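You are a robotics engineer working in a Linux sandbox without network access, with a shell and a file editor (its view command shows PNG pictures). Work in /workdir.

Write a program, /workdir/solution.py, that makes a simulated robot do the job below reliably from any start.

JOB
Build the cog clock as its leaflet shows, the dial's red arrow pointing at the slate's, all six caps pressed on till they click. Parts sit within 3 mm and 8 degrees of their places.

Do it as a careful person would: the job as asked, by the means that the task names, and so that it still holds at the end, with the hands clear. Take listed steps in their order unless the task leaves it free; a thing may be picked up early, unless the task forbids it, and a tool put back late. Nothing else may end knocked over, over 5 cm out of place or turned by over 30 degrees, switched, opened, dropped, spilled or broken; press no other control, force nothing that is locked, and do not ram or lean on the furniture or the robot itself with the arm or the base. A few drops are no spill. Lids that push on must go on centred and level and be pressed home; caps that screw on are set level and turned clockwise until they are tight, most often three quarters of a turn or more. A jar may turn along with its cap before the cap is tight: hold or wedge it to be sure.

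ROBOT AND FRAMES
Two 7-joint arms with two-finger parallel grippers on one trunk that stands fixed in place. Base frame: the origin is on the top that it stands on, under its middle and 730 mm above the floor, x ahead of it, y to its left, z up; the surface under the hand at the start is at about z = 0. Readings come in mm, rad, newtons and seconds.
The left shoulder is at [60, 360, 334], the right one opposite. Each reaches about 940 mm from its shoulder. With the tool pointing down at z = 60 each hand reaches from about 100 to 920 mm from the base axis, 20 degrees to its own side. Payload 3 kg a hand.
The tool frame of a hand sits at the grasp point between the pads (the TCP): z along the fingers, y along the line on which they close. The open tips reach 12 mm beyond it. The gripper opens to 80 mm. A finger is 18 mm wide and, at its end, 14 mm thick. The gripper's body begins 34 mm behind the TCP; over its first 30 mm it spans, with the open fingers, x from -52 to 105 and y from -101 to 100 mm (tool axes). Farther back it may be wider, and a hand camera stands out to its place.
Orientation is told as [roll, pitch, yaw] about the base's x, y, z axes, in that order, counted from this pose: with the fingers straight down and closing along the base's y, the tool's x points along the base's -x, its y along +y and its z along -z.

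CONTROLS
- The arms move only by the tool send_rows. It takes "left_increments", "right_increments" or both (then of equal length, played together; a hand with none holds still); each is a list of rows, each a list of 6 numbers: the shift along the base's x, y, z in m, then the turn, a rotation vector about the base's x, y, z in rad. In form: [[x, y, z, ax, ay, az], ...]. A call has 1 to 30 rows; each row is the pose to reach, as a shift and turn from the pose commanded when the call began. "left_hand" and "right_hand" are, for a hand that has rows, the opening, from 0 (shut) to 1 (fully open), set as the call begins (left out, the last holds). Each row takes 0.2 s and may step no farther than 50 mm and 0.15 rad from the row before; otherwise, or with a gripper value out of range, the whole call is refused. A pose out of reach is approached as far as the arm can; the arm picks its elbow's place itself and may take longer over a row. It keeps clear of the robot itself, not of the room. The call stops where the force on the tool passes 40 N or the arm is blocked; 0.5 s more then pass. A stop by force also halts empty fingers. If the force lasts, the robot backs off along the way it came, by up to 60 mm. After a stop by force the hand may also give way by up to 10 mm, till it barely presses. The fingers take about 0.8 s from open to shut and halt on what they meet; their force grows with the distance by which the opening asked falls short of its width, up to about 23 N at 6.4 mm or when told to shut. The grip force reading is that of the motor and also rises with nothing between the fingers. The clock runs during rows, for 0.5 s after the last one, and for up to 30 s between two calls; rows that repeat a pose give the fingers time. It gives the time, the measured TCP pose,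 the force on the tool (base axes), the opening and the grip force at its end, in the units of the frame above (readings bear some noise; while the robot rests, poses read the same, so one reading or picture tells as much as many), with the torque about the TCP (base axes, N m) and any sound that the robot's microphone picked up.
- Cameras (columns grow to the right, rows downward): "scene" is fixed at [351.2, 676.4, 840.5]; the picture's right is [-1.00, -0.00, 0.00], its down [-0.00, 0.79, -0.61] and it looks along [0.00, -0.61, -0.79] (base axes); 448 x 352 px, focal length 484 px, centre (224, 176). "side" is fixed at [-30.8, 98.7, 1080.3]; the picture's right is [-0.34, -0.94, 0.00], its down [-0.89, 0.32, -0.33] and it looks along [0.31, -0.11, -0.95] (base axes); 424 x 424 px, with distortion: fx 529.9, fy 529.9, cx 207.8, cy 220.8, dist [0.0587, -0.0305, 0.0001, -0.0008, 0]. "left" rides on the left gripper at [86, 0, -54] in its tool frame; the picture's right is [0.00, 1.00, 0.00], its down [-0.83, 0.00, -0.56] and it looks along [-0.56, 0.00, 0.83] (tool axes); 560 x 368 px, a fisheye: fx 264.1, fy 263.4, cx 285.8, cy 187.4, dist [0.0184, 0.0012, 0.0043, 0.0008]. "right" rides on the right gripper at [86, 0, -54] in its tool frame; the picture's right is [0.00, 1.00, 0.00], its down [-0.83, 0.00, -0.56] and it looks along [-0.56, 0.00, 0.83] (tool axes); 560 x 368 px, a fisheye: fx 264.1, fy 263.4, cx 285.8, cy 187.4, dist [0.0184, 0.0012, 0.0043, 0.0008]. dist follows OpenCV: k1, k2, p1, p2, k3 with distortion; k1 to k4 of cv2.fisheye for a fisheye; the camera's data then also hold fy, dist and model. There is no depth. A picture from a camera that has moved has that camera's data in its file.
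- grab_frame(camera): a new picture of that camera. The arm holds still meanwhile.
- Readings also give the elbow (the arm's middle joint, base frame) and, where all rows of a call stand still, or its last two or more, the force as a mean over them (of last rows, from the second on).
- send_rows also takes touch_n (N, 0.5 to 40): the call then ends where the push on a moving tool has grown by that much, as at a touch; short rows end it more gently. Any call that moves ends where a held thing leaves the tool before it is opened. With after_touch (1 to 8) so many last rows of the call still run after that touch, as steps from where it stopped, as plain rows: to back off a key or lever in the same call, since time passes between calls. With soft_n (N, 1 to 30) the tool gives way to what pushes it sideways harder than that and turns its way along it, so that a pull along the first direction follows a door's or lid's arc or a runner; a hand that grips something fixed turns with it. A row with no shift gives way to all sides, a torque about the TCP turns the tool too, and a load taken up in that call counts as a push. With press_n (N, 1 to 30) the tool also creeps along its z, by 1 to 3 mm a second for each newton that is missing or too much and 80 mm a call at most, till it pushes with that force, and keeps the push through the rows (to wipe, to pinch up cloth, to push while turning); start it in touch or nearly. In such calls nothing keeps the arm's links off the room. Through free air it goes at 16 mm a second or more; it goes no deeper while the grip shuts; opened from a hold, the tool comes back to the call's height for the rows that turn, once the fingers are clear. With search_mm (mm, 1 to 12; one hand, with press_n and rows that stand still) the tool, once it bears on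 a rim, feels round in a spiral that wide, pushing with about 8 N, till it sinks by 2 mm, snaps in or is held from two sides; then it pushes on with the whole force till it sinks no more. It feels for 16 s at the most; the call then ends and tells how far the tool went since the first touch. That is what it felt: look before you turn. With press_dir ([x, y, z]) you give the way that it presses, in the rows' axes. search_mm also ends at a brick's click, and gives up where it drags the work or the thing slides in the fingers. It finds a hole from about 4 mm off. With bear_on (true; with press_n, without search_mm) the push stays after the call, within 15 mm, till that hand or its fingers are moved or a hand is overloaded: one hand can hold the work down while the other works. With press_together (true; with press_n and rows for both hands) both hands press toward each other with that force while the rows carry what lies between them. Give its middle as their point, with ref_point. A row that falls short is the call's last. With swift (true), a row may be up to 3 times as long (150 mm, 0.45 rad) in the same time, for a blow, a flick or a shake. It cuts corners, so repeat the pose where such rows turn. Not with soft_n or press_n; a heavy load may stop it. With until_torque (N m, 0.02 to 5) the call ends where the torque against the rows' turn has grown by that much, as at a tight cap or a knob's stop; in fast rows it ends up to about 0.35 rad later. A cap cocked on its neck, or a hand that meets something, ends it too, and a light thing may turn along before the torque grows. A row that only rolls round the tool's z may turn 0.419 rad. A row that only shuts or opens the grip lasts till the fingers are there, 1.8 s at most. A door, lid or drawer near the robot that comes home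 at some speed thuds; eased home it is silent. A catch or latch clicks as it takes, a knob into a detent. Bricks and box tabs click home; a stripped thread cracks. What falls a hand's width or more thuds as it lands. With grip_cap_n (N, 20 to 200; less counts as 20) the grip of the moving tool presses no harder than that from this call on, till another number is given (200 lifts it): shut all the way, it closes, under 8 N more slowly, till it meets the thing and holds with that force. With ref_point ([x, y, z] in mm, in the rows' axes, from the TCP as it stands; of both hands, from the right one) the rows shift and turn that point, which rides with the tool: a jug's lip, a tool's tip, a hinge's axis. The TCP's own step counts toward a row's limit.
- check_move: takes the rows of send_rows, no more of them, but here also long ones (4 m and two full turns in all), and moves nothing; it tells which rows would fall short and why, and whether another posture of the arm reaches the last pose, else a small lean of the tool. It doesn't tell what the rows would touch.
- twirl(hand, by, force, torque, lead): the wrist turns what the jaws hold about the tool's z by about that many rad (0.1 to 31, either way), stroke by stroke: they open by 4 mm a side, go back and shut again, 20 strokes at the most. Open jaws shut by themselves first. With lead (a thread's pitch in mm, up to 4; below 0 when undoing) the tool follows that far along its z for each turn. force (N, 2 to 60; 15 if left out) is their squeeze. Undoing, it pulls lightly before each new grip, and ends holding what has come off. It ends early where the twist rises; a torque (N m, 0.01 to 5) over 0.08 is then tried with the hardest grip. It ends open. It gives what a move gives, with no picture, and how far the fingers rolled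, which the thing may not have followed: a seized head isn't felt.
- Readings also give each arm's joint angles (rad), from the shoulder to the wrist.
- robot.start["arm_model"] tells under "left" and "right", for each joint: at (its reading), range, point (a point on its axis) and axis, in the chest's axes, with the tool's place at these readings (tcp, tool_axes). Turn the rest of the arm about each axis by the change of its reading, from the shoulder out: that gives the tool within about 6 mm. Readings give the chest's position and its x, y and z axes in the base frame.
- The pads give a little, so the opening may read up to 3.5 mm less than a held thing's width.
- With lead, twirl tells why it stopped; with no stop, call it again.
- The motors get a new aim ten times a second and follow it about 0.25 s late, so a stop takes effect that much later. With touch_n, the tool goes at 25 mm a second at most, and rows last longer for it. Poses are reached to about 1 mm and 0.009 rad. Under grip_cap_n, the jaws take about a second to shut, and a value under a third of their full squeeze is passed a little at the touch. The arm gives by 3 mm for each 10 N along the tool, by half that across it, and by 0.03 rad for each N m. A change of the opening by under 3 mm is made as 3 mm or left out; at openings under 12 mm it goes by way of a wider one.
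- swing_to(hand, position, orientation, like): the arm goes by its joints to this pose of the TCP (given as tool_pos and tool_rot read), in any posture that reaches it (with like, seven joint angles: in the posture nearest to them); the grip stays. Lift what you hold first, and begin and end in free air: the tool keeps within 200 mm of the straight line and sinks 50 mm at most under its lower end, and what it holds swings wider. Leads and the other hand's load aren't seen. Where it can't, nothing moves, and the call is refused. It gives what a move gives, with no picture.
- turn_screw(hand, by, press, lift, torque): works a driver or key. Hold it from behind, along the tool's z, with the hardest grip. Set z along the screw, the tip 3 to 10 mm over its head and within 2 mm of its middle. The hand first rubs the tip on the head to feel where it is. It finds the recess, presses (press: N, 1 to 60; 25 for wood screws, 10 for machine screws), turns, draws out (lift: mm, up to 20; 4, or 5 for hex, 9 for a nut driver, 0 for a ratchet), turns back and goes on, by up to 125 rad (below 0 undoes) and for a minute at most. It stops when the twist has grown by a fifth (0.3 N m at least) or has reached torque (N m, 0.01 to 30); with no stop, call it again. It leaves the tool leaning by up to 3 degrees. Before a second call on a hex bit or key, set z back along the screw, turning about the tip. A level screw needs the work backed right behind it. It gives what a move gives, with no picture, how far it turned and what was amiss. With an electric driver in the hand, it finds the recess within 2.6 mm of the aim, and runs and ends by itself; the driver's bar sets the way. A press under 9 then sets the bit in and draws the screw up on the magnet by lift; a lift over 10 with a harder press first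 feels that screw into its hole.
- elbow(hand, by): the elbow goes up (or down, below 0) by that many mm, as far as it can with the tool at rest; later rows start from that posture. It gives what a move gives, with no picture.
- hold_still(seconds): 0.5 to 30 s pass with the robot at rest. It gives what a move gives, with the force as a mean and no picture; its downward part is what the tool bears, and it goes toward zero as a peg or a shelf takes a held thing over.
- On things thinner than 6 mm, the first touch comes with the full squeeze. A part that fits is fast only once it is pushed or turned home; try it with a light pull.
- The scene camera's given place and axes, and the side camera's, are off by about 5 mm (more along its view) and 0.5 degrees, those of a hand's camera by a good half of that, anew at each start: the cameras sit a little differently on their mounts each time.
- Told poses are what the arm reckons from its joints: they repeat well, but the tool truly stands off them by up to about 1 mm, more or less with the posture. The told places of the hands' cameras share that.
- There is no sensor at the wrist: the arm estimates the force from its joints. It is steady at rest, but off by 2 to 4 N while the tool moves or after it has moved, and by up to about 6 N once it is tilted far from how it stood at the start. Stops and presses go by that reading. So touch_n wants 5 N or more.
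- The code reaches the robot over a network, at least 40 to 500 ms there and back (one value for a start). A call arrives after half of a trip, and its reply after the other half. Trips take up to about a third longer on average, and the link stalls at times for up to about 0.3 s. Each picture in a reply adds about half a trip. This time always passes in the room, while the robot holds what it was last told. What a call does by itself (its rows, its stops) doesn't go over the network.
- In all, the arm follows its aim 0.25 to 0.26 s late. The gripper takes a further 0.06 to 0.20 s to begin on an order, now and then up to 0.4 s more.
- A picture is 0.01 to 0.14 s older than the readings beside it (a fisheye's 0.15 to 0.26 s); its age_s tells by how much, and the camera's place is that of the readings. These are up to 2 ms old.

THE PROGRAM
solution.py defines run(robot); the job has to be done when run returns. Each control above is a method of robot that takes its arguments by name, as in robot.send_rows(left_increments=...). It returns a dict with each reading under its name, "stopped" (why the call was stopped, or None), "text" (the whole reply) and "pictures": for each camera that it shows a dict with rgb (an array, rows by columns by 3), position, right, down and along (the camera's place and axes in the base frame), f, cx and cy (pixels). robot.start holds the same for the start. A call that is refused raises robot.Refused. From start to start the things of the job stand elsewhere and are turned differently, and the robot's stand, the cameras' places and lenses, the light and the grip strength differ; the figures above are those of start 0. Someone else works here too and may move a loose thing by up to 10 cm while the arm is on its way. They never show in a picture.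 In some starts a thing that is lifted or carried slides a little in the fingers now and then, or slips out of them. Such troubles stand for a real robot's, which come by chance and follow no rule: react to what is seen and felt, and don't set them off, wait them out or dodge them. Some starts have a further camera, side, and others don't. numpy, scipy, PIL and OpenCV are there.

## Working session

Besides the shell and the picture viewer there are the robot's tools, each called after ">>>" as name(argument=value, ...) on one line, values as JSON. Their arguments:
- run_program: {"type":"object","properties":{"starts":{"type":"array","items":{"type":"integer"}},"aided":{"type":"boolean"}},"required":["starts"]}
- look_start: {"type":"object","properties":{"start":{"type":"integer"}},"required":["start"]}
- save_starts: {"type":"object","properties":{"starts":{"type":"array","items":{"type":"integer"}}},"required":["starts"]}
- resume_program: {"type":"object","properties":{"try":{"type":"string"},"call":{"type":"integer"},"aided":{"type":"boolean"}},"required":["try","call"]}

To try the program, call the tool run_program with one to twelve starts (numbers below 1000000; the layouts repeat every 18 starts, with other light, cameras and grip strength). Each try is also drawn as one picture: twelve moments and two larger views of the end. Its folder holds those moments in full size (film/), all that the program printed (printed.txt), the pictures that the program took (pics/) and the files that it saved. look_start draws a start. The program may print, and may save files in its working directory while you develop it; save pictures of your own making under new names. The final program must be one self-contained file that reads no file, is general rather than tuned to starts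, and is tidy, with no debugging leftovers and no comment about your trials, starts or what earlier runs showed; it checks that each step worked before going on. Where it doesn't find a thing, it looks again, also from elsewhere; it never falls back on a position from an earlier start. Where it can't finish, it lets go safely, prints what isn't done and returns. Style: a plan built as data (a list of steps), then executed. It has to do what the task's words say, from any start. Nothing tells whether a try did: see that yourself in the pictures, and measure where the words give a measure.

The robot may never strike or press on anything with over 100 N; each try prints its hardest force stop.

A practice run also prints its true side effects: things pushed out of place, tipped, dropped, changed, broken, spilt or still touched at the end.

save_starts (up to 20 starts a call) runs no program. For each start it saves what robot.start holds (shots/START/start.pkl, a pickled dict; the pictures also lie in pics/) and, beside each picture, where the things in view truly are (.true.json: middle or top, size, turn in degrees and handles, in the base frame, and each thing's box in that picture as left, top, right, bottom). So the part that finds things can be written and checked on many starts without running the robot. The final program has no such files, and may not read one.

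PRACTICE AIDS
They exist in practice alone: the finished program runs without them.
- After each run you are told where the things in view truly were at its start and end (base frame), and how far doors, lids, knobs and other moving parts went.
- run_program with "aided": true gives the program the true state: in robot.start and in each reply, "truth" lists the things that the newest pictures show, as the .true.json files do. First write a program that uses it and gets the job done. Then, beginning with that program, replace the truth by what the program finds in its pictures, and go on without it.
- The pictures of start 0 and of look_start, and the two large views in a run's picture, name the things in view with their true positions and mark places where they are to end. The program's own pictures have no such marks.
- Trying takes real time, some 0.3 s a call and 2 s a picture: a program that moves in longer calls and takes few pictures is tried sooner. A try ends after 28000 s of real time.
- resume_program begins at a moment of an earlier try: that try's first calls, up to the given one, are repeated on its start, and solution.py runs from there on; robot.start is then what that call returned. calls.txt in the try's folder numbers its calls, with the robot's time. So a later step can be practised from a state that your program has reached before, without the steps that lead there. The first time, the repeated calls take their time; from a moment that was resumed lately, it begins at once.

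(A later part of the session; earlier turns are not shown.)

```bash
cd /workdir && ls dev dev/src runs | head -100 && wc -l dev/src/*.py && cat dev/build.py
```

```text
dev:
ba_slate.py
build.py
data.py
dbg.py
draw.py
gather.py
geo.py
hard.pkl
lib.py
mot.py
mot0.py
pics.py
recs.py
scan1.py
scan2.py
scanview.py
sheet.py
src
survey_old.py
t_align.py
t_bias.py
t_rec.py
t_shape.py
t_show.py
t_slide.py
t_spots.py
t_stand.py
t_survey.py
touch1.py
truth_tab.py

dev/src:
10_geometry.py
20_shapes.py
25_catalogue.py
30_vision.py
40_linkage.py
50_scene.py
55_recognition.py
60_room.py
65_grasps.py
70_robot.py
80_builder.py
90_plan.py

runs:
002_start1
003_start1
004_start1
005_start1
006_start9
007_start1
008_start1
008_start9
009_start0
009_start2
009_start3
009_start4
009_start5
009_start6
009_start7
009_start8
010_start10
010_start11
010_start12
010_start13
010_start14
010_start15
010_start16
010_start17
011_start1
012_start19
013_start1
014_start13
014_start9
015_start0
015_start10
015_start12
015_start14
015_start16
015_start2
015_start4
015_start7
016_start10
017_start1
018_start1
018_start11
018_start3
018_start8
  115 dev/src/10_geometry.py
   78 dev/src/20_shapes.py
  136 dev/src/25_catalogue.py
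  290 dev/src/30_vision.py
  144 dev/src/40_linkage.py
  231 dev/src/50_scene.py
   61 dev/src/55_recognition.py
  130 dev/src/60_room.py
   63 dev/src/65_grasps.py
   99 dev/src/70_robot.py
  249 dev/src/80_builder.py
   22 dev/src/90_plan.py
 1618 total
import glob,sys
def build(extra=None,out='/workdir/solution.py',upto=99):
    src=''.join(open(f).read() for f in sorted(glob.glob('/workdir/dev/src/*.py')) if int(f.split('/')[-1][:2])<=upto)
    if extra: src+='\n\n'+open(extra).read()
    open(out,'w').write(src.rstrip()+'\n')
if __name__=='__main__':
    build(out='/workdir/dev/lib.py')
    if len(sys.argv)>1: build(None if sys.argv[1]=='final' else sys.argv[1])
```

```bash
cd /workdir && cat dev/src/10_geometry.py dev/src/20_shapes.py dev/src/25_catalogue.py
```

```text
from dataclasses import dataclass, replace
from functools import cache, partial
from itertools import compress, islice, product

import cv2
import numpy as np
from scipy.spatial.transform import Rotation
from scipy.stats import siegelslopes


class Trouble(Exception):
    """A step did not go as planned."""


class Slip(Trouble):
    """A part left the fingers unbidden."""


# ---------------------------------------------------------------- geometry

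X, Y, Z = np.eye(3)
TOOL_DOWN = np.diag([-1.0, 1.0, -1.0])


def unit(v):
    return v / (np.linalg.norm(v, axis=-1, keepdims=True) + 1e-12)


def turn(axis, degrees):
    return Rotation.from_rotvec(np.radians(degrees) * unit(np.asarray(axis, float))).as_matrix()


def rotvec(rot):
    return Rotation.from_matrix(rot).as_rotvec()


def angle(u, v):
    return np.degrees(np.arccos(np.clip(unit(u) @ unit(v), -1, 1)))


def wrap(degrees, period=360):
    return (degrees + period / 2) % period - period / 2


def bearing(v):
    return np.degrees(np.arctan2(v[1], v[0]))


def swing(u, v):
    """The least rotation that takes direction u to direction v."""
    normal = np.cross(u, v)
    return turn(normal if np.linalg.norm(normal) > 1e-9 else X, angle(u, v))


def tool_rot(yaw, pitch=0.0):
    """The tool pointing down, pitched so that its camera rises, and turned about the vertical."""
    return turn(Z, yaw) @ turn(Y, pitch) @ TOOL_DOWN


def circle(radius, sides=24):
    t = np.arange(sides) * 2 * np.pi / sides
    return radius * np.c_[np.cos(t), np.sin(t)]


class Pose:
    """A rigid transform: position in mm and rotation matrix."""

    def __init__(self, pos=(0, 0, 0), rot=np.eye(3)):
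        self.pos, self.rot = np.array(pos, float), np.array(rot, float)

    def __matmul__(self, other):
        if isinstance(other, Pose):
            return Pose(self @ other.pos, self.rot @ other.rot)
        return np.asarray(other, float) @ self.rot.T + self.pos

    @property
    def inv(self):
        return Pose(-self.rot.T @ self.pos, self.rot.T)

    @property
    def axis(self):
        return self.rot[:, 2]

    @property
    def tilt(self):
        return angle(self.axis, Z)

    @property
    def yaw(self):
        return bearing((swing(self.axis, Z) @ self.rot)[:, 0])

    def shifted(self, by):
        return Pose(self.pos + by, self.rot)

    def turned(self, rot, about=None):
        about = self.pos if about is None else about
        return Pose(about + rot @ (self.pos - about), rot @ self.rot)

    def level(self):
        return self.turned(swing(self.axis, Z))

    def toward(self, other, share):
        rot = Rotation.from_rotvec(share * rotvec(other.rot @ self.rot.T)).as_matrix()
        return Pose(self.pos + share * (other.pos - self.pos), rot @ self.rot)

    def gap(self, other):
        """Distance in mm and angle in degrees to another pose."""
        return np.linalg.norm(other.pos - self.pos), np.degrees(np.linalg.norm(rotvec(other.rot @ self.rot.T)))




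def looking(point, rot, at):
    """The pose, turned so, that has the point at the given place in its own frame."""
    return Pose(point - rot @ at, rot)
# ---------------------------------------------------------------- shapes


class Solid:
    """A convex solid, as the planes that bound it."""

    def __init__(self, normals, points):
        self.normals = np.array(normals, float)
        self.offsets = np.einsum("ij,ij->i", self.normals, np.array(points, float))

    @classmethod
    def box(cls, low, high):
        return cls([-X, -Y, -Z, X, Y, Z], [low] * 3 + [high] * 3)

    def distance(self, points):
        return (points @ self.normals.T - self.offsets).max(axis=-1)

    def hides(self, points, eye, shrink=0.15):
        """Which of the points the solid hides from the eye."""
        start = points @ self.normals.T - self.offsets + shrink
        rate = self.normals @ eye - self.offsets + shrink - start
        crossing = -start / np.where(np.abs(rate) < 1e-9, 1e-9, rate)
        enter = np.where(rate < 0, crossing, 0).max(axis=1)
        leave = np.where(rate < 0, 1, crossing).min(axis=1)
        return np.maximum(enter, 0) < np.minimum(leave, 1)


class Shape:
    """A rigid thing as short pieces of edge, each between two faces, and as convex solids."""

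    SMOOTH, CREASE, PAINT, LIGHT_LINE, DARK_LINE = range(5)

    def __init__(self, spacing=2.0):
        self.spacing = spacing
        self.solids = []
        self.points, self.along, self.face_a, self.face_b = (np.zeros((0, 3)) for _ in range(4))
        self.style = np.zeros(0, int)

    def edge(self, start, end, face_a, face_b, style):
        """For paint, face_a is the surface's normal and face_b points to the darker side."""
        start, end = np.array(start, float), np.array(end, float)
        n = max(1, round(np.linalg.norm(end - start) / self.spacing))
        step = (end - start) / n
        self.points = np.vstack([self.points, start + np.outer(np.arange(n) + 0.5, step)])
        self.along = np.vstack([self.along, np.tile(step, (n, 1))])
        self.face_a = np.vstack([self.face_a, np.tile(face_a, (n, 1))])
        self.face_b = np.vstack([self.face_b, np.tile(face_b, (n, 1))])
        self.style = np.r_[self.style, [style] * n]

    def stack(self, outline, layers, convex=True):
        """A body swept from an anticlockwise outline through layers of (scale, height)."""
        rings = np.array([np.c_[np.array(outline) * scale, [z] * len(outline)] for scale, z in layers])
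        ahead = np.roll(rings, -1, axis=1)
        sides = unit(np.cross(ahead[:-1] - rings[:-1], rings[1:] - rings[:-1]))
        faces = np.concatenate([[[-Z] * len(outline)], sides, [[Z] * len(outline)]])

        def add(start, end, face_a, face_b):
            self.edge(start, end, face_a, face_b, self.CREASE if angle(face_a, face_b) > 50 else self.SMOOTH)

        for k, i in product(range(len(rings)), range(len(outline))):
            add(rings[k, i], ahead[k, i], faces[k, i], faces[k + 1, i])
            if k < len(sides):
                add(rings[k, i], rings[k + 1, i], sides[k, i - 1], sides[k, i])
        if convex:
            self.solids.append(Solid([-Z, Z, *sides.reshape(-1, 3)], [rings[0, 0], rings[-1, 0], *rings[:-1].reshape(-1, 3)]))
        return self

    def prism(self, outline, low, high, convex=True):
        return self.stack(outline, [(1, low), (1, high)], convex)

    def paint(self, outline, z, normal=Z, style=PAINT):
        """A drawn line on a flat face, or the border of a patch or hole that is dark on the outline's left."""
        ring = np.c_[outline, [z] * len(outline)]
        for start, end in zip(ring, np.roll(ring, -1, axis=0)):
            self.edge(start, end, normal, unit(np.cross(Z, end - start)), style)
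        return self


# ---------------------------------------------------------------- the kit

BOARD_TOP, SLATE_TOP = 12.0, 24.0
SLATE_HALF = np.array([118.0, 85.0])
BORE, DISC, BLADE = 2.8, 3.0, 1.5


@dataclass(frozen=True)
class Colour:
    """The tints that a material shows, measured from the board's: a line from dull to full, and a margin."""
    dull: tuple
    full: tuple
    margin: float
    dark: bool = False

    def likeness(self, tint):
        span = np.subtract(self.full, self.dull)
        share = np.clip((tint - self.dull) @ span / (span @ span), 0, 1)
        miss = np.linalg.norm(tint - self.dull - share[..., None] * span, axis=-1)
        return 1 / (1 + (miss / self.margin) ** 4)


BRASS = Colour((0.0, -0.3), (0.25, -1.2), 0.13)
COPPER = Colour((0.25, -0.18), (0.8, -0.55), 0.14)
TEAL = Colour((-0.6, 0.03), (-1.6, 0.1), 0.15)
RED = Colour((0.35, 0.03), (1.3, 0.0), 0.14)
TAN = Colour((0.02, -0.17), (0.2, -0.45), 0.11)
STEEL = Colour((-0.14, 0.04), (-0.22, 0.08), 0.09)
PEARL = Colour((-0.1, -0.03), (-0.2, -0.02), 0.08)
CREAM = Colour((-0.13, -0.06), (-0.17, -0.1), 0.09)
BLACK = Colour((-0.12, 0.03), (-0.24, 0.06), 0.11, dark=True)


@dataclass(frozen=True, eq=False)
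class Kind:
    """A sort of part. Its frame lies in the middle of its foot, with z along the bore."""
    name: str
    family: str
    colour: Colour
    shape: Shape
    hull: np.ndarray
    height: float
    hub: float
    period: float

    @property
    def core(self):
        return Z * self.height / 2

    @property
    def reach(self):
        return np.linalg.norm(self.hull[:, :2], axis=1).max()

    @property
    def brim(self):
        """The points of the hull that stand out from the hub."""
        return self.hull[np.linalg.norm(self.hull[:, :2], axis=1) > self.hub + 0.5]


def drum(radius, low, high, spacing=3.0):
    """Points on the side of a cylinder."""
    ring = circle(radius, max(16, round(2 * np.pi * radius / spacing)))
    return np.vstack([np.c_[ring, [z] * len(ring)] for z in np.linspace(low, high, round((high - low) / spacing) + 1)])


def disc(radius):
    return np.vstack([drum(r, 0, DISC) for r in np.arange(radius, 9, -4)])


def hub(radius, height):
    return Shape().prism(circle(radius), 0, height).paint(circle(BORE, 12), height).paint(circle(BORE, 12), 0, -Z)


def wheel(name, colour, diameter, spokes):
    shape, rim, pitch = hub(8, 12), diameter / 2 - 7.5, 2 * np.pi / spokes
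    for k in range(spokes):
        arc = np.linspace((k + 1) * pitch - np.arcsin(2 / rim), k * pitch + np.arcsin(2 / rim), round(rim * pitch / 4))
        t, r = np.r_[(k + 0.5) * pitch, arc], np.r_[2 / np.sin(pitch / 2), [rim] * len(arc)]
        shape.prism(np.c_[r * np.cos(t), r * np.sin(t)], 0, DISC, convex=False)
    return Kind(name, "wheel", colour, shape, np.vstack([drum(8, 0, 12), disc(diameter / 2)]), 12, 8, 360 / spokes)


def dial():
    shape = hub(8, 12).prism(circle(44, 48), 0, DISC).paint(circle(40, 48), DISC, style=Shape.DARK_LINE)
    shape.paint([(-5.8, 13.2), (5.8, 13.2), (0, 24.5)], DISC)
    return Kind("dial", "dial", CREAM, shape, np.vstack([drum(8, 0, 12), disc(44)]), 12, 8, 360)


def spacer(name, colour, height):
    return Kind(name, "spacer", colour, hub(7.9, height), drum(8, 0, height), height, 8, 0)


def cap():
    shape = Shape().stack(circle(8.05), [(1, 0), (1, 7.5), (0.93, 9.2), (0.72, 10.7), (0.41, 11.6), (0.05, 12)])
    return Kind("cap", "cap", PEARL, shape.paint(circle(BORE, 12), 0, -Z), drum(8, 0, 12), 12, 8, 0)


def clock_hand(name, length, width):
    blade = np.array([(-1.6, 5), (1.6, 5), (width / 2, 0.67 * length), (0, length), (-width / 2, 0.67 * length)])
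    shape = hub(7.5, 9).prism(blade, 0, BLADE)
    rim = np.vstack([np.linspace(a, b, 9) for a, b in zip(blade[1:], np.roll(blade, -1, axis=0)[1:])])
    hull = np.vstack([drum(7.5, 0, 9), *(np.c_[rim, [z] * len(rim)] for z in (0, BLADE))])
    return Kind(name, "hand", BLACK, shape, hull, 9, 7.5, 360)


KINDS = {kind.name: kind for kind in [
    wheel("big steel wheel", STEEL, 69, 5), wheel("big brass wheel", BRASS, 75, 6), wheel("teal wheel", TEAL, 53, 4),
    wheel("copper wheel", COPPER, 55, 5), wheel("small brass wheel", BRASS, 45, 3), dial(), cap(),
    spacer("tall spacer", TAN, 30), spacer("middle spacer", RED, 20), spacer("short spacer", BLACK, 10),
    clock_hand("hour hand", 29.3, 9.3), clock_hand("minute hand", 41, 6.9)]}
DISCS = [kind for kind in KINDS.values() if kind.family in ("wheel", "dial")]
SMALL = [kind for kind in KINDS.values() if kind not in DISCS]

# The slate's pins: x, y and height in the slate's frame, whose y points along the red arrow.
PINS = {"centre": (0, 0, 68), "lower right": (62, -34, 20), "upper left": (-64, 30, 20),
        "right": (78, 17, 30), "left": (-76, -24, 30), "upper right": (50, 52, 40)}


def rounded(half, radius):
    corner = circle(radius, 16)
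    return np.vstack([corner[np.arange(4 * k, 4 * k + 5) % 16] + (np.array(half) - radius) * sign
                      for k, sign in enumerate([(1, 1), (-1, 1), (-1, -1), (1, -1)])])


def slate_shape():
    shape = Shape(3.0).paint(rounded((111.1, 78.15), 9), 0, style=Shape.LIGHT_LINE).paint([(-8.5, 62.3), (0, 77.5), (8.5, 62.3)], 0)
    for x, y, height in PINS.values():
        for u in circle(2.5, 16):
            faces = [turn(Z, half) @ [*unit(u), 0] for half in (-11.25, 11.25)]
            shape.edge([x + u[0], y + u[1], 3], [x + u[0], y + u[1], height - 5], *faces, Shape.SMOOTH)
    return shape


SLATE = slate_shape()
```

```bash
cd /workdir && cat dev/src/30_vision.py dev/src/40_linkage.py
```

```text
# ---------------------------------------------------------------- pictures

CAMERA_MOUNT = Pose([86, 0, -54], np.c_[Y, [-0.8268, 0, -0.5625], [-0.5625, 0, 0.8268]])
PAD_CORNERS = np.array([[10.7, 8.2, 6.85], [10.1, 8.4, -6.95], [-5.6, 6.95, -7.65]])


def mirrored_boxes(low, high, opening):
    """A box on one finger, given from the pad's face outward, and its twin on the other finger."""
    low, high = np.add(low, Y * opening / 2), np.add(high, Y * opening / 2)
    return [(low, high), (np.array([low[0], -high[1], low[2]]), np.array([high[0], -low[1], high[2]]))]


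def finger_boxes(opening):
    pieces = [([-9, 0, -6], [9, 14, 12]), ([-9, 5, -14], [9, 21, -6]), ([-10, 9, -22], [10, 26, -14]), ([-10.5, 3, -34], [10.5, 26.5, -22])]
    return [box for low, high in pieces for box in mirrored_boxes(low, high, opening)]


BODY_BOXES = [(np.array(low), np.array(high)) for low, high in [
    ([-19, -101, -46], [19, 101, -34]), ([-32, -104, -105], [32, 104, -46]), ([-52, -23, -88], [-28, 23, -45]),
    ([20, -15, -105], [105, 15, -61]), ([78, -15, -82], [97, 15, -50]), ([-46, -46, -210], [46, 46, -105])]]


def sample(image, pixels, kind=cv2.INTER_LINEAR):
    pixels = np.ascontiguousarray(pixels, np.float32)
    grid = pixels if pixels.ndim == 3 else pixels[:, None]
    values = cv2.remap(image, grid, None, kind, borderMode=cv2.BORDER_REPLICATE)
    return values if pixels.ndim == 3 else values[:, 0]


class View:
    """A picture from a hand's fisheye camera.

    The mount is the camera's true place on the tool. Colours are kept as tint (log of red and of blue over
    green), which shadows hardly change, and as light (log of brightness).
    """

    def __init__(self, picture, opening, mount=CAMERA_MOUNT):
        axes = np.array([picture["right"], picture["down"], picture["along"]], float).T
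        self.tool = Pose(picture["position"], Rotation.from_matrix(axes).as_matrix()) @ CAMERA_MOUNT.inv
        self.pose = self.tool @ mount
        self.opening, self.mask = opening, None
        self.focal = np.array([picture["f"], picture["fy"]])
        self.centre = np.array([picture["cx"], picture["cy"]])
        self.lens = np.r_[picture["dist"][::-1], 1]
        rgb = np.asarray(picture["rgb"], np.float32)
        self.size = np.array(rgb.shape[1::-1])
        logs = np.log(cv2.GaussianBlur(rgb, (0, 0), 0.7) + 4)
        self.tint = np.dstack([logs[..., 0] - logs[..., 1], logs[..., 2] - logs[..., 1]])
        self.light = logs.mean(axis=2)
        self.slopes = self.colour_slopes(rgb)
        self.blockers = [(Solid.box(*box), self.tool) for box in finger_boxes(opening) + BODY_BOXES[:1]]

    @staticmethod
    def colour_slopes(rgb):
        """Gradients of brightness and of two colour contrasts, relative to the brightness around."""
        around = cv2.GaussianBlur(rgb, (0, 0), 6.0) + 14
        smooth = cv2.GaussianBlur(rgb, (0, 0), 0.6)
        mix = np.array([[1 / 3, 1 / 3, 1 / 3], [2, -2, 0], [0, -1.4, 1.4]], np.float32)
        return [(cv2.Scharr(smooth, -1, dx, 1 - dx, scale=1 / 32) / around) @ mix.T for dx in (1, 0)]

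    def project(self, points):
        q = (np.asarray(points, float) - self.pose.pos) @ self.pose.rot
        r = np.hypot(q[..., 0], q[..., 1]) + 1e-9
        theta = np.arctan2(r, q[..., 2])
        return self.centre + self.focal * q[..., :2] * (theta * np.polyval(self.lens, theta ** 2) / r)[..., None]

    def rays(self, pixels):
        xy = (np.asarray(pixels, float) - self.centre) / self.focal
        bent = np.linalg.norm(xy, axis=-1) + 1e-9
        theta = bent
        for _ in range(6):
            theta = bent / np.polyval(self.lens, theta ** 2)
        return np.concatenate([xy * (np.sin(theta) / bent)[..., None], np.cos(theta)[..., None]], -1) @ self.pose.rot.T

    def on_level(self, pixels, z):
        """Where the rays of these pixels meet the level plane at height z."""
        rays = self.rays(pixels)
        return self.pose.pos + rays * ((z - self.pose.pos[2]) / np.minimum(rays[..., 2], -1e-3))[..., None]

    @property
    def pixels(self):
        return np.dstack(np.meshgrid(np.arange(self.size[0]), np.arange(self.size[1])))

    def scale(self, point):
        """Pixels to the millimetre at a point."""
        return self.focal[0] / np.linalg.norm(point - self.pose.pos)

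    def unhidden(self):
        """The pixels that show the top and not the robot."""
        if self.mask is None:
            coarse = self.pixels[2::4, 2::4]
            seen = self.sees(self.on_level(coarse.reshape(-1, 2), 2), ROBOT_BLOCKERS).reshape(coarse.shape[:2])
            self.mask = cv2.resize(cv2.erode(np.uint8(seen), np.ones((3, 3))), self.size) > 0
        return self.mask

    def board_tint(self):
        """The tints seen where the middle of the work lies; most of these are the board's."""
        ground = self.on_level(self.pixels[::4, ::4], BOARD_TOP)
        return self.tint[::4, ::4][self.unhidden()[::4, ::4] & (np.abs(ground[..., 0] - 340) < 170) & (np.abs(ground[..., 1]) < 380)]

    def in_frame(self, pixels, border=4):
        inside = np.all((pixels > border) & (pixels < self.size - 1 - border), axis=-1)
        return inside & (np.linalg.norm((pixels - self.centre) / self.focal, axis=-1) < 1.02)

    def sees(self, points, blockers=()):
        seen = self.in_frame(self.project(points))
        for solid, pose in [*self.blockers, *blockers]:
            back = pose.inv
            seen[seen] = ~solid.hides(back @ points[seen], back @ self.pose.pos)
        return seen


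# ---------------------------------------------------------------- fitting a shape to pictures


class Trace:
    """The edges of a shape at a pose that one view should show."""

    STEP = 0.5

    def __init__(self, shape, pose, view, blockers, colour=None):
        eye = pose.inv @ view.pose.pos
        to_eye = unit(eye - shape.points)
        facing_a, facing_b = (shape.face_a * to_eye).sum(1), (shape.face_b * to_eye).sum(1)
        paint = shape.style >= Shape.PAINT
        outline = ((facing_a > 0) != (facing_b > 0)) & ~paint
        crease = (shape.style == Shape.CREASE) & (np.minimum(facing_a, facing_b) > 0.1)
        keep = np.flatnonzero(outline | crease | (paint & (facing_a > 0.2)))
        for solid in shape.solids:
            keep = keep[~solid.hides(shape.points[keep], eye)]
        keep = keep[view.sees(pose @ shape.points[keep], blockers)]
        self.view, self.colour, self.count = view, colour, len(keep)
        self.style, self.outline, self.paint = shape.style[keep], outline[keep], paint[keep]
        self.firm = self.outline | self.paint
        across = unit(np.cross(to_eye[keep], shape.along[keep]))
        outward = shape.face_b[keep] + shape.face_a[keep] * ~self.paint[:, None]
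        self.across = (across * np.where((across * outward).sum(1) < 0, -1, 1)[:, None]) @ pose.rot.T
        self.points = pose @ shape.points[keep]
        self.pixels = view.project(self.points)
        normal = view.project(self.points + self.across) - self.pixels
        self.scale, self.normal = np.linalg.norm(normal, axis=1), unit(normal)[:, None]
        self.length = np.linalg.norm(view.project(self.points + shape.along[keep] @ pose.rot.T) - self.pixels, axis=1)

    def evidence(self, shifts, kind=cv2.INTER_CUBIC):
        """For each piece of edge and each shift in pixels: the strength of a like edge there, and the belief in it."""
        places, normal = self.pixels[:, None] + shifts, self.normal
        gx, gy = (sample(slope, places, kind) for slope in self.view.slopes)
        over, beside = gx * normal[..., :1] + gy * normal[..., 1:], gy * normal[..., :1] - gx * normal[..., 1:]
        strength = np.maximum(np.linalg.norm(over, axis=2) - 0.6 * np.linalg.norm(beside, axis=2), 0)
        strength[self.paint[:, None] & (over[..., 0] > 0)] = 0
        for style, sign in (Shape.LIGHT_LINE, 1), (Shape.DARK_LINE, -1):
            rows = self.style == style
            if rows.any():
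                flanks = [sum(sample(slope, (places + 1.5 * side * normal)[rows], kind)[..., 0] * normal[rows, :, i]
                              for i, slope in enumerate(self.view.slopes)) * -side * sign for side in (-1, 1)]
                strength[rows] = np.sqrt(np.maximum(flanks, 0).prod(axis=0))
        belief = strength ** 2 / (strength ** 2 + 0.04 ** 2)
        if self.colour:
            own = 0.15 + 0.85 * self.colour.likeness(sample(self.view.tint, places - 1.5 * normal))
            if self.colour.dark:
                own = own * np.where(over[..., 0] > 0, 1, 0.3)
            belief[self.outline] *= own[self.outline]
        return strength, belief

    def matches(self, reach):
        """For each piece of edge: how many pixels off its best match within the reach lies, and the trust in that match."""
        offsets = np.arange(-reach, reach + 0.01, self.STEP)
        s, belief = self.evidence(offsets[:, None] * self.normal)
        peak = (s[:, 1:-1] >= s[:, :-2]) & (s[:, 1:-1] > s[:, 2:])
        merit = peak * belief[:, 1:-1] * np.exp(-0.5 * (offsets[1:-1] / (0.6 * reach)) ** 2)
        rows, best = np.arange(self.count), (merit * s[:, 1:-1] ** 0.3).argmax(axis=1) + 1
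        before, top, after = s[rows, best - 1], s[rows, best], s[rows, best + 1]
        fine = np.clip(0.5 * (after - before) / (2 * top - before - after + 1e-9), -0.5, 0.5)
        return offsets[best] + self.STEP * fine, belief[rows, best] * (merit.max(axis=1) > 0)

    def net(self, match, doubt):
        """The length of edge found, less a toll on the length sought that the doubt adds to."""
        weight, toll = self.length * np.where(self.firm, 1, 0.6), np.where(self.firm, 0.4, 0.25) + doubt
        return weight @ match - weight @ toll


def freedom(shifts=(), turns=()):
    """The ways in which a fit may move a pose: each vector's length is the likely shift in mm or turn in degrees."""
    return np.transpose([np.r_[v, 0, 0, 0] for v in shifts] + [np.r_[0, 0, 0, np.radians(v)] for v in turns])


FREE = freedom(5 * np.eye(3), 15 * np.eye(3))
FLAT = freedom([5 * X, 5 * Y], [30 * Z])


class Fit:
    """A shape that is moved, within its freedom, till its edges lie on edges in the views.

    Each view may stand off its told place by the play. Net tells how well the views bear the pose out,
    and share is the part of the outline that was found.
    """

    def __init__(self, shape, pose, views, ways=FREE, blockers=(), colour=None, play=0.0, doubt=0.0):
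        self.shape, self.pose, self.views, self.ways = shape, pose, views, ways
        self.blockers, self.colour, self.play, self.doubt = blockers, colour, play, doubt
        self.moved = np.zeros(ways.shape[1] + 3 * len(views))
        self.net = self.share = 0.0

    def traces(self):
        nudges = self.play * self.moved[self.ways.shape[1]:].reshape(-1, 3)
        traces = [Trace(self.shape, self.pose.shifted(nudge), view, self.blockers, self.colour) for view, nudge in zip(self.views, nudges)]
        return {i: trace for i, trace in enumerate(traces) if trace.count}

    def seek(self, radius):
        """Slides the shape level, by up to the radius in mm, to where the views show most of its edges."""
        steps = np.arange(-radius, radius + 1.0)
        shifts = np.array([(x, y, 0) for x, y in product(steps, steps)])
        score = np.zeros((len(steps), len(steps)), np.float32)
        for trace in self.traces().values():
            middle = trace.points.mean(axis=0)
            _, belief = trace.evidence(trace.view.project(middle + shifts) - trace.view.project(middle), cv2.INTER_LINEAR)
            own = np.float32(trace.net(belief, self.doubt)).reshape(score.shape)
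            score += 0.3 * own + 0.7 * cv2.dilate(own, None)
        self.pose, self.net = self.pose.shifted(shifts[score.argmax()]), score.max()
        return self

    def refine(self, *reaches):
        """One round for each reach, the distance in pixels within which edges are sought."""
        for reach in reaches:
            traces, pivot = self.traces(), self.pose @ self.shape.points.mean(axis=0)
            if not traces:
                break
            slope = np.vstack([t.scale[:, None] * np.c_[np.c_[t.across, np.cross(t.points - pivot, t.across)] @ self.ways,
                               np.kron(np.eye(len(self.views))[i], self.play * t.across)] for i, t in traces.items()])
            offset, trust = np.hstack([trace.matches(reach) for trace in traces.values()])
            trust = trust * np.hstack([t.length * np.where(t.firm, 1, 0.4) for t in traces.values()]) / 8
            step = np.zeros_like(self.moved)
            for width in (reach, reach / 2, reach / 4):
                weight = trust / (1 + ((offset - slope @ step) / width) ** 2)
                step = np.linalg.solve(np.eye(len(step)) + slope.T @ (slope * weight[:, None]), slope.T @ (weight * offset) - self.moved)
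            self.moved = self.moved + step
            change = self.ways @ step[:self.ways.shape[1]]
            self.pose = self.pose.turned(Rotation.from_rotvec(change[3:]).as_matrix(), pivot).shifted(change[:3])
        return self

    def judge(self, slack=0.8):
        net = found = sought = 0.0
        for trace in self.traces().values():
            offset, trust = trace.matches(max(2.5, 2 * slack))
            match = trust * np.exp(-0.5 * (offset / slack) ** 2)
            net += trace.net(match, self.doubt)
            found += trace.length[trace.firm] @ match[trace.firm]
            sought += trace.length[trace.firm].sum()
        self.net, self.share = net, found / (sought + 5)
        return self


def best(fits, count):
    return sorted(fits, key=lambda fit: -fit.net)[:count]


def best_fit(fits, *reaches):
    return best((fit.refine(*reaches).judge() for fit in fits), 1)[0]


def pad_shape(opening):
    """The edges of the dark finger pads that stand out in the hand's own pictures."""
    shape = Shape(1.0)
    for side in (-1, 1):
        tip, heel, far = (PAD_CORNERS + Y * opening / 2) * [1, side, 1]
        inward = -side * Y
        shape.edge(heel + Z, tip - Z, X, inward, Shape.PAINT)
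        shape.edge(heel + 1.3 * inward - X, far + X, -Z, inward, Shape.PAINT)
        shape.edge(tip + inward, tip + 6 * inward, X, -Z, Shape.PAINT)
        shape.edge(far + inward, far + 5 * inward, -Z, X, Shape.PAINT)
    return shape


def find_mount(picture, opening):
    """Where the camera truly sits on its hand, judged by where it sees the finger pads."""
    view, pads = View(picture, opening), pad_shape(opening)
    view.blockers = []
    guesses = [view.tool @ Pose(CAMERA_MOUNT.rot @ offset) for offset in product((-4, 0, 4), (-4, 0, 4), (-4, 4))]
    fit = best_fit([Fit(pads, guess, [view], freedom(20 * np.eye(3))) for guess in guesses], 8, 6, 4, 3, 2, 2)
    return CAMERA_MOUNT.shifted(-(view.tool.inv @ fit.pose).pos)


def commonest_tint(tints):
    """The densest cluster among the redder half of these tints."""
    centre = np.median(tints[tints[:, 0] > np.median(tints[:, 0])], axis=0)
    for _ in range(5):
        centre = tints[np.linalg.norm(tints - centre, axis=1) < 0.05].mean(axis=0)
    return centre


# ---------------------------------------------------------------- the arms

SIDES = {"left": 1, "right": -1}


class Linkage:
    """The joints of one arm. Methods take a stack of postures, one row of seven angles each."""

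    REST = np.array([0, 0.2, 0, 2.3, 0, 0.65, 0])
    RADII = np.array([75, 65, 60, 80, 62, 50])

    def __init__(self, model, chest):
        self.zero, self.limits = np.array(model["at"]), np.array(model["range"])
        self.points, self.axes = chest @ model["point"], unit(np.array(model["axis"])) @ chest.rot.T
        self.tool = chest @ Pose(model["tcp"], Rotation.from_matrix(np.array(model["tool_axes"]).T).as_matrix())

    def chain(self, postures):
        """The joints' points and axes, and the tool's position and rotation."""
        rot, shift = np.tile(np.eye(3), (len(postures), 1, 1)), np.zeros((len(postures), 3))
        points, axes = [], []
        for point, axis, change in zip(self.points, self.axes, (postures - self.zero).T):
            points.append(rot @ point + shift)
            axes.append(rot @ axis)
            rot = rot @ Rotation.from_rotvec(np.outer(change, axis)).as_matrix()
            shift = points[-1] - rot @ point
        return np.stack(points, 1), np.stack(axes, 1), rot @ self.tool.pos + shift, rot @ self.tool.rot

    def poses(self, postures):
        return [Pose(*pair) for pair in zip(*self.chain(postures)[2:])]

    def solve(self, poses):
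        """Elbow-up postures for the tool poses, and how far each stays from the joints' limits (below 0: out of reach)."""
        pos, rot = np.array([p.pos for p in poses]), np.array([p.rot for p in poses])
        wrist = pos - 207 * rot[:, :, 2] - self.points[0]
        postures = np.tile(self.REST, (len(poses), 1))
        postures[:, 0] = np.sign(self.axes[0, 2]) * np.arctan2(wrist[:, 1], wrist[:, 0])
        _, axes, _, now = self.chain(postures)
        twist = (Rotation.from_matrix(rot @ now.transpose(0, 2, 1)).as_rotvec() * axes[:, 6]).sum(1)
        middle = self.limits[6].mean()
        postures[:, 6] = middle + wrap(twist - middle, 2 * np.pi)
        for round_ in range(25):
            points, axes, tip, now = self.chain(postures)
            error = np.c_[(pos - tip) / 300, Rotation.from_matrix(rot @ now.transpose(0, 2, 1)).as_rotvec()]
            slope = np.concatenate([np.cross(axes, tip[:, None] - points) / 300, axes], 2)
            inverse = slope @ np.linalg.inv(slope.transpose(0, 2, 1) @ slope + 2e-3 * np.eye(6))
            bias = -0.3 * postures * [0, 0, round_ < 18, 0, 0, 0, 0]
            step = bias + np.einsum("nij,nj->ni", inverse, error - np.einsum("nij,ni->nj", slope, bias))
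            postures = np.clip(postures + np.clip(step, -0.4, 0.4), *self.limits.T)
        slack = np.minimum(postures - self.limits[:, 0], self.limits[:, 1] - postures).min(axis=1)
        return postures, np.where(np.linalg.norm(error, axis=1) < 0.005, slack, -1)

    def balls(self, postures):
        """The centres of balls of RADII that cover the arm from the elbow to the hand."""
        points, _, tip, rot = self.chain(postures)
        elbow, wrist, flange = points[:, 3], points[:, 5], points[:, 6]
        return np.stack([elbow, 0.65 * elbow + 0.35 * wrist, 0.3 * elbow + 0.7 * wrist, wrist, tip - 240 * rot[:, :, 2], tip - 150 * rot[:, :, 2]], 1)


def in_steps(start, poses, shift, degrees):
    """The way from the start through the poses, in steps no longer than given."""
    steps = []
    for before, pose in zip([start, *poses], poses):
        count = int(max(np.divide(before.gap(pose), (shift, degrees))) + 0.999)
        steps += [before.toward(pose, (i + 1) / count) for i in range(count)]
    return steps


class Arm:
    """One arm with its hand and camera. The aim is the pose last commanded."""

    def __init__(self, robot, side):
        self.robot, self.side, start = robot, side, robot.start
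        self.linkage = Linkage(start["arm_model"][side], Pose(start["chest position"], np.transpose(start["chest axes"])))
        self.note(start)
        self.aim, self.load = self.pose, None
        self.mount, self.board_tint, self.sounds = None, np.zeros(2, np.float32), ""

    def note(self, reply):
        lean = Rotation.from_euler("xyz", reply[self.side + "_tool_rot"]).as_matrix()
        self.pose = Pose(reply[self.side + "_tool_pos"], lean @ TOOL_DOWN)
        self.posture, self.opening = np.array(reply[self.side + "_joint angles"]), reply[self.side + "_gripper_width"]

    def rows(self, poses):
        rows, before = [], np.zeros(3)
        for pose in poses:
            spin = rotvec(pose.rot @ self.aim.rot.T)
            before = min(spin, spin - 2 * np.pi * unit(spin), key=lambda choice: np.linalg.norm(choice - before))
            rows.append(np.r_[(pose.pos - self.aim.pos) / 1000, before].tolist())
        return {self.side + "_increments": rows}

    def reaches(self, poses):
        """The robot's own word on whether the arm can pass through the poses."""
        picks = np.unique(np.linspace(0, len(poses) - 1, 30).round().astype(int))
        try:
            return "fall short" not in self.robot.check_move(**self.rows([poses[i] for i in picks]))["text"]
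        except self.robot.Refused:
            return False

    def send(self, poses, **options):
        reply = self.robot.send_rows(**self.rows(poses), **options)
        self.note(reply)
        self.sounds += reply["text"].partition("heard")[2].partition("\n")[0]
        strayed = reply["stopped"] or "press_n" in options or np.any(np.greater(self.pose.gap(poses[-1]), (2.5, 1.5)))
        self.aim = self.pose if strayed else poses[-1].toward(self.pose, 0.5)
        if self.load and self.opening < self.load.kind.hub:
            raise Slip(f"the {self.load.kind.name} slipped out of the fingers")
        return reply

    def move(self, poses, stride=40.0, **options):
        """Moves through the poses. Tells whether the way was free."""
        steps = in_steps(self.aim, poses, stride, 7.5) + poses[-1:]
        for calls in np.array_split(steps, (len(steps) + 24) // 25):
            if self.send(list(calls), **options)["stopped"]:
                return False
        return self.pose.gap(poses[-1])[0] < 6

    def swing_to(self, pose):
        """Goes by the joints, through free air, to the pose with the elbow up."""
        lean = Rotation.from_matrix(pose.rot @ TOOL_DOWN).as_euler("xyz")
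        reply = self.robot.swing_to(hand=self.side, position=pose.pos.tolist(), orientation=lean.tolist(), like=self.linkage.solve([pose])[0][0].tolist())
        self.note(reply)
        self.aim = self.pose
        if reply["stopped"]:
            raise Trouble(f"the {self.side} arm was stopped on its way")

    def raise_elbow(self):
        if abs(self.posture[2]) > 0.5:
            self.note(self.robot.elbow(hand=self.side, by=200))

    def grip(self, opening):
        self.send([self.aim] * 3, **{self.side + "_hand": opening / 80})

    def let_go(self, opening):
        self.load = None
        self.grip(opening)

    def look(self):
        picture = self.robot.grab_frame(camera=self.side)["pictures"][self.side]
        self.mount = self.mount or find_mount(picture, self.opening)
        view = View(picture, self.opening, self.mount)
        view.tint -= self.board_tint
        return view
```

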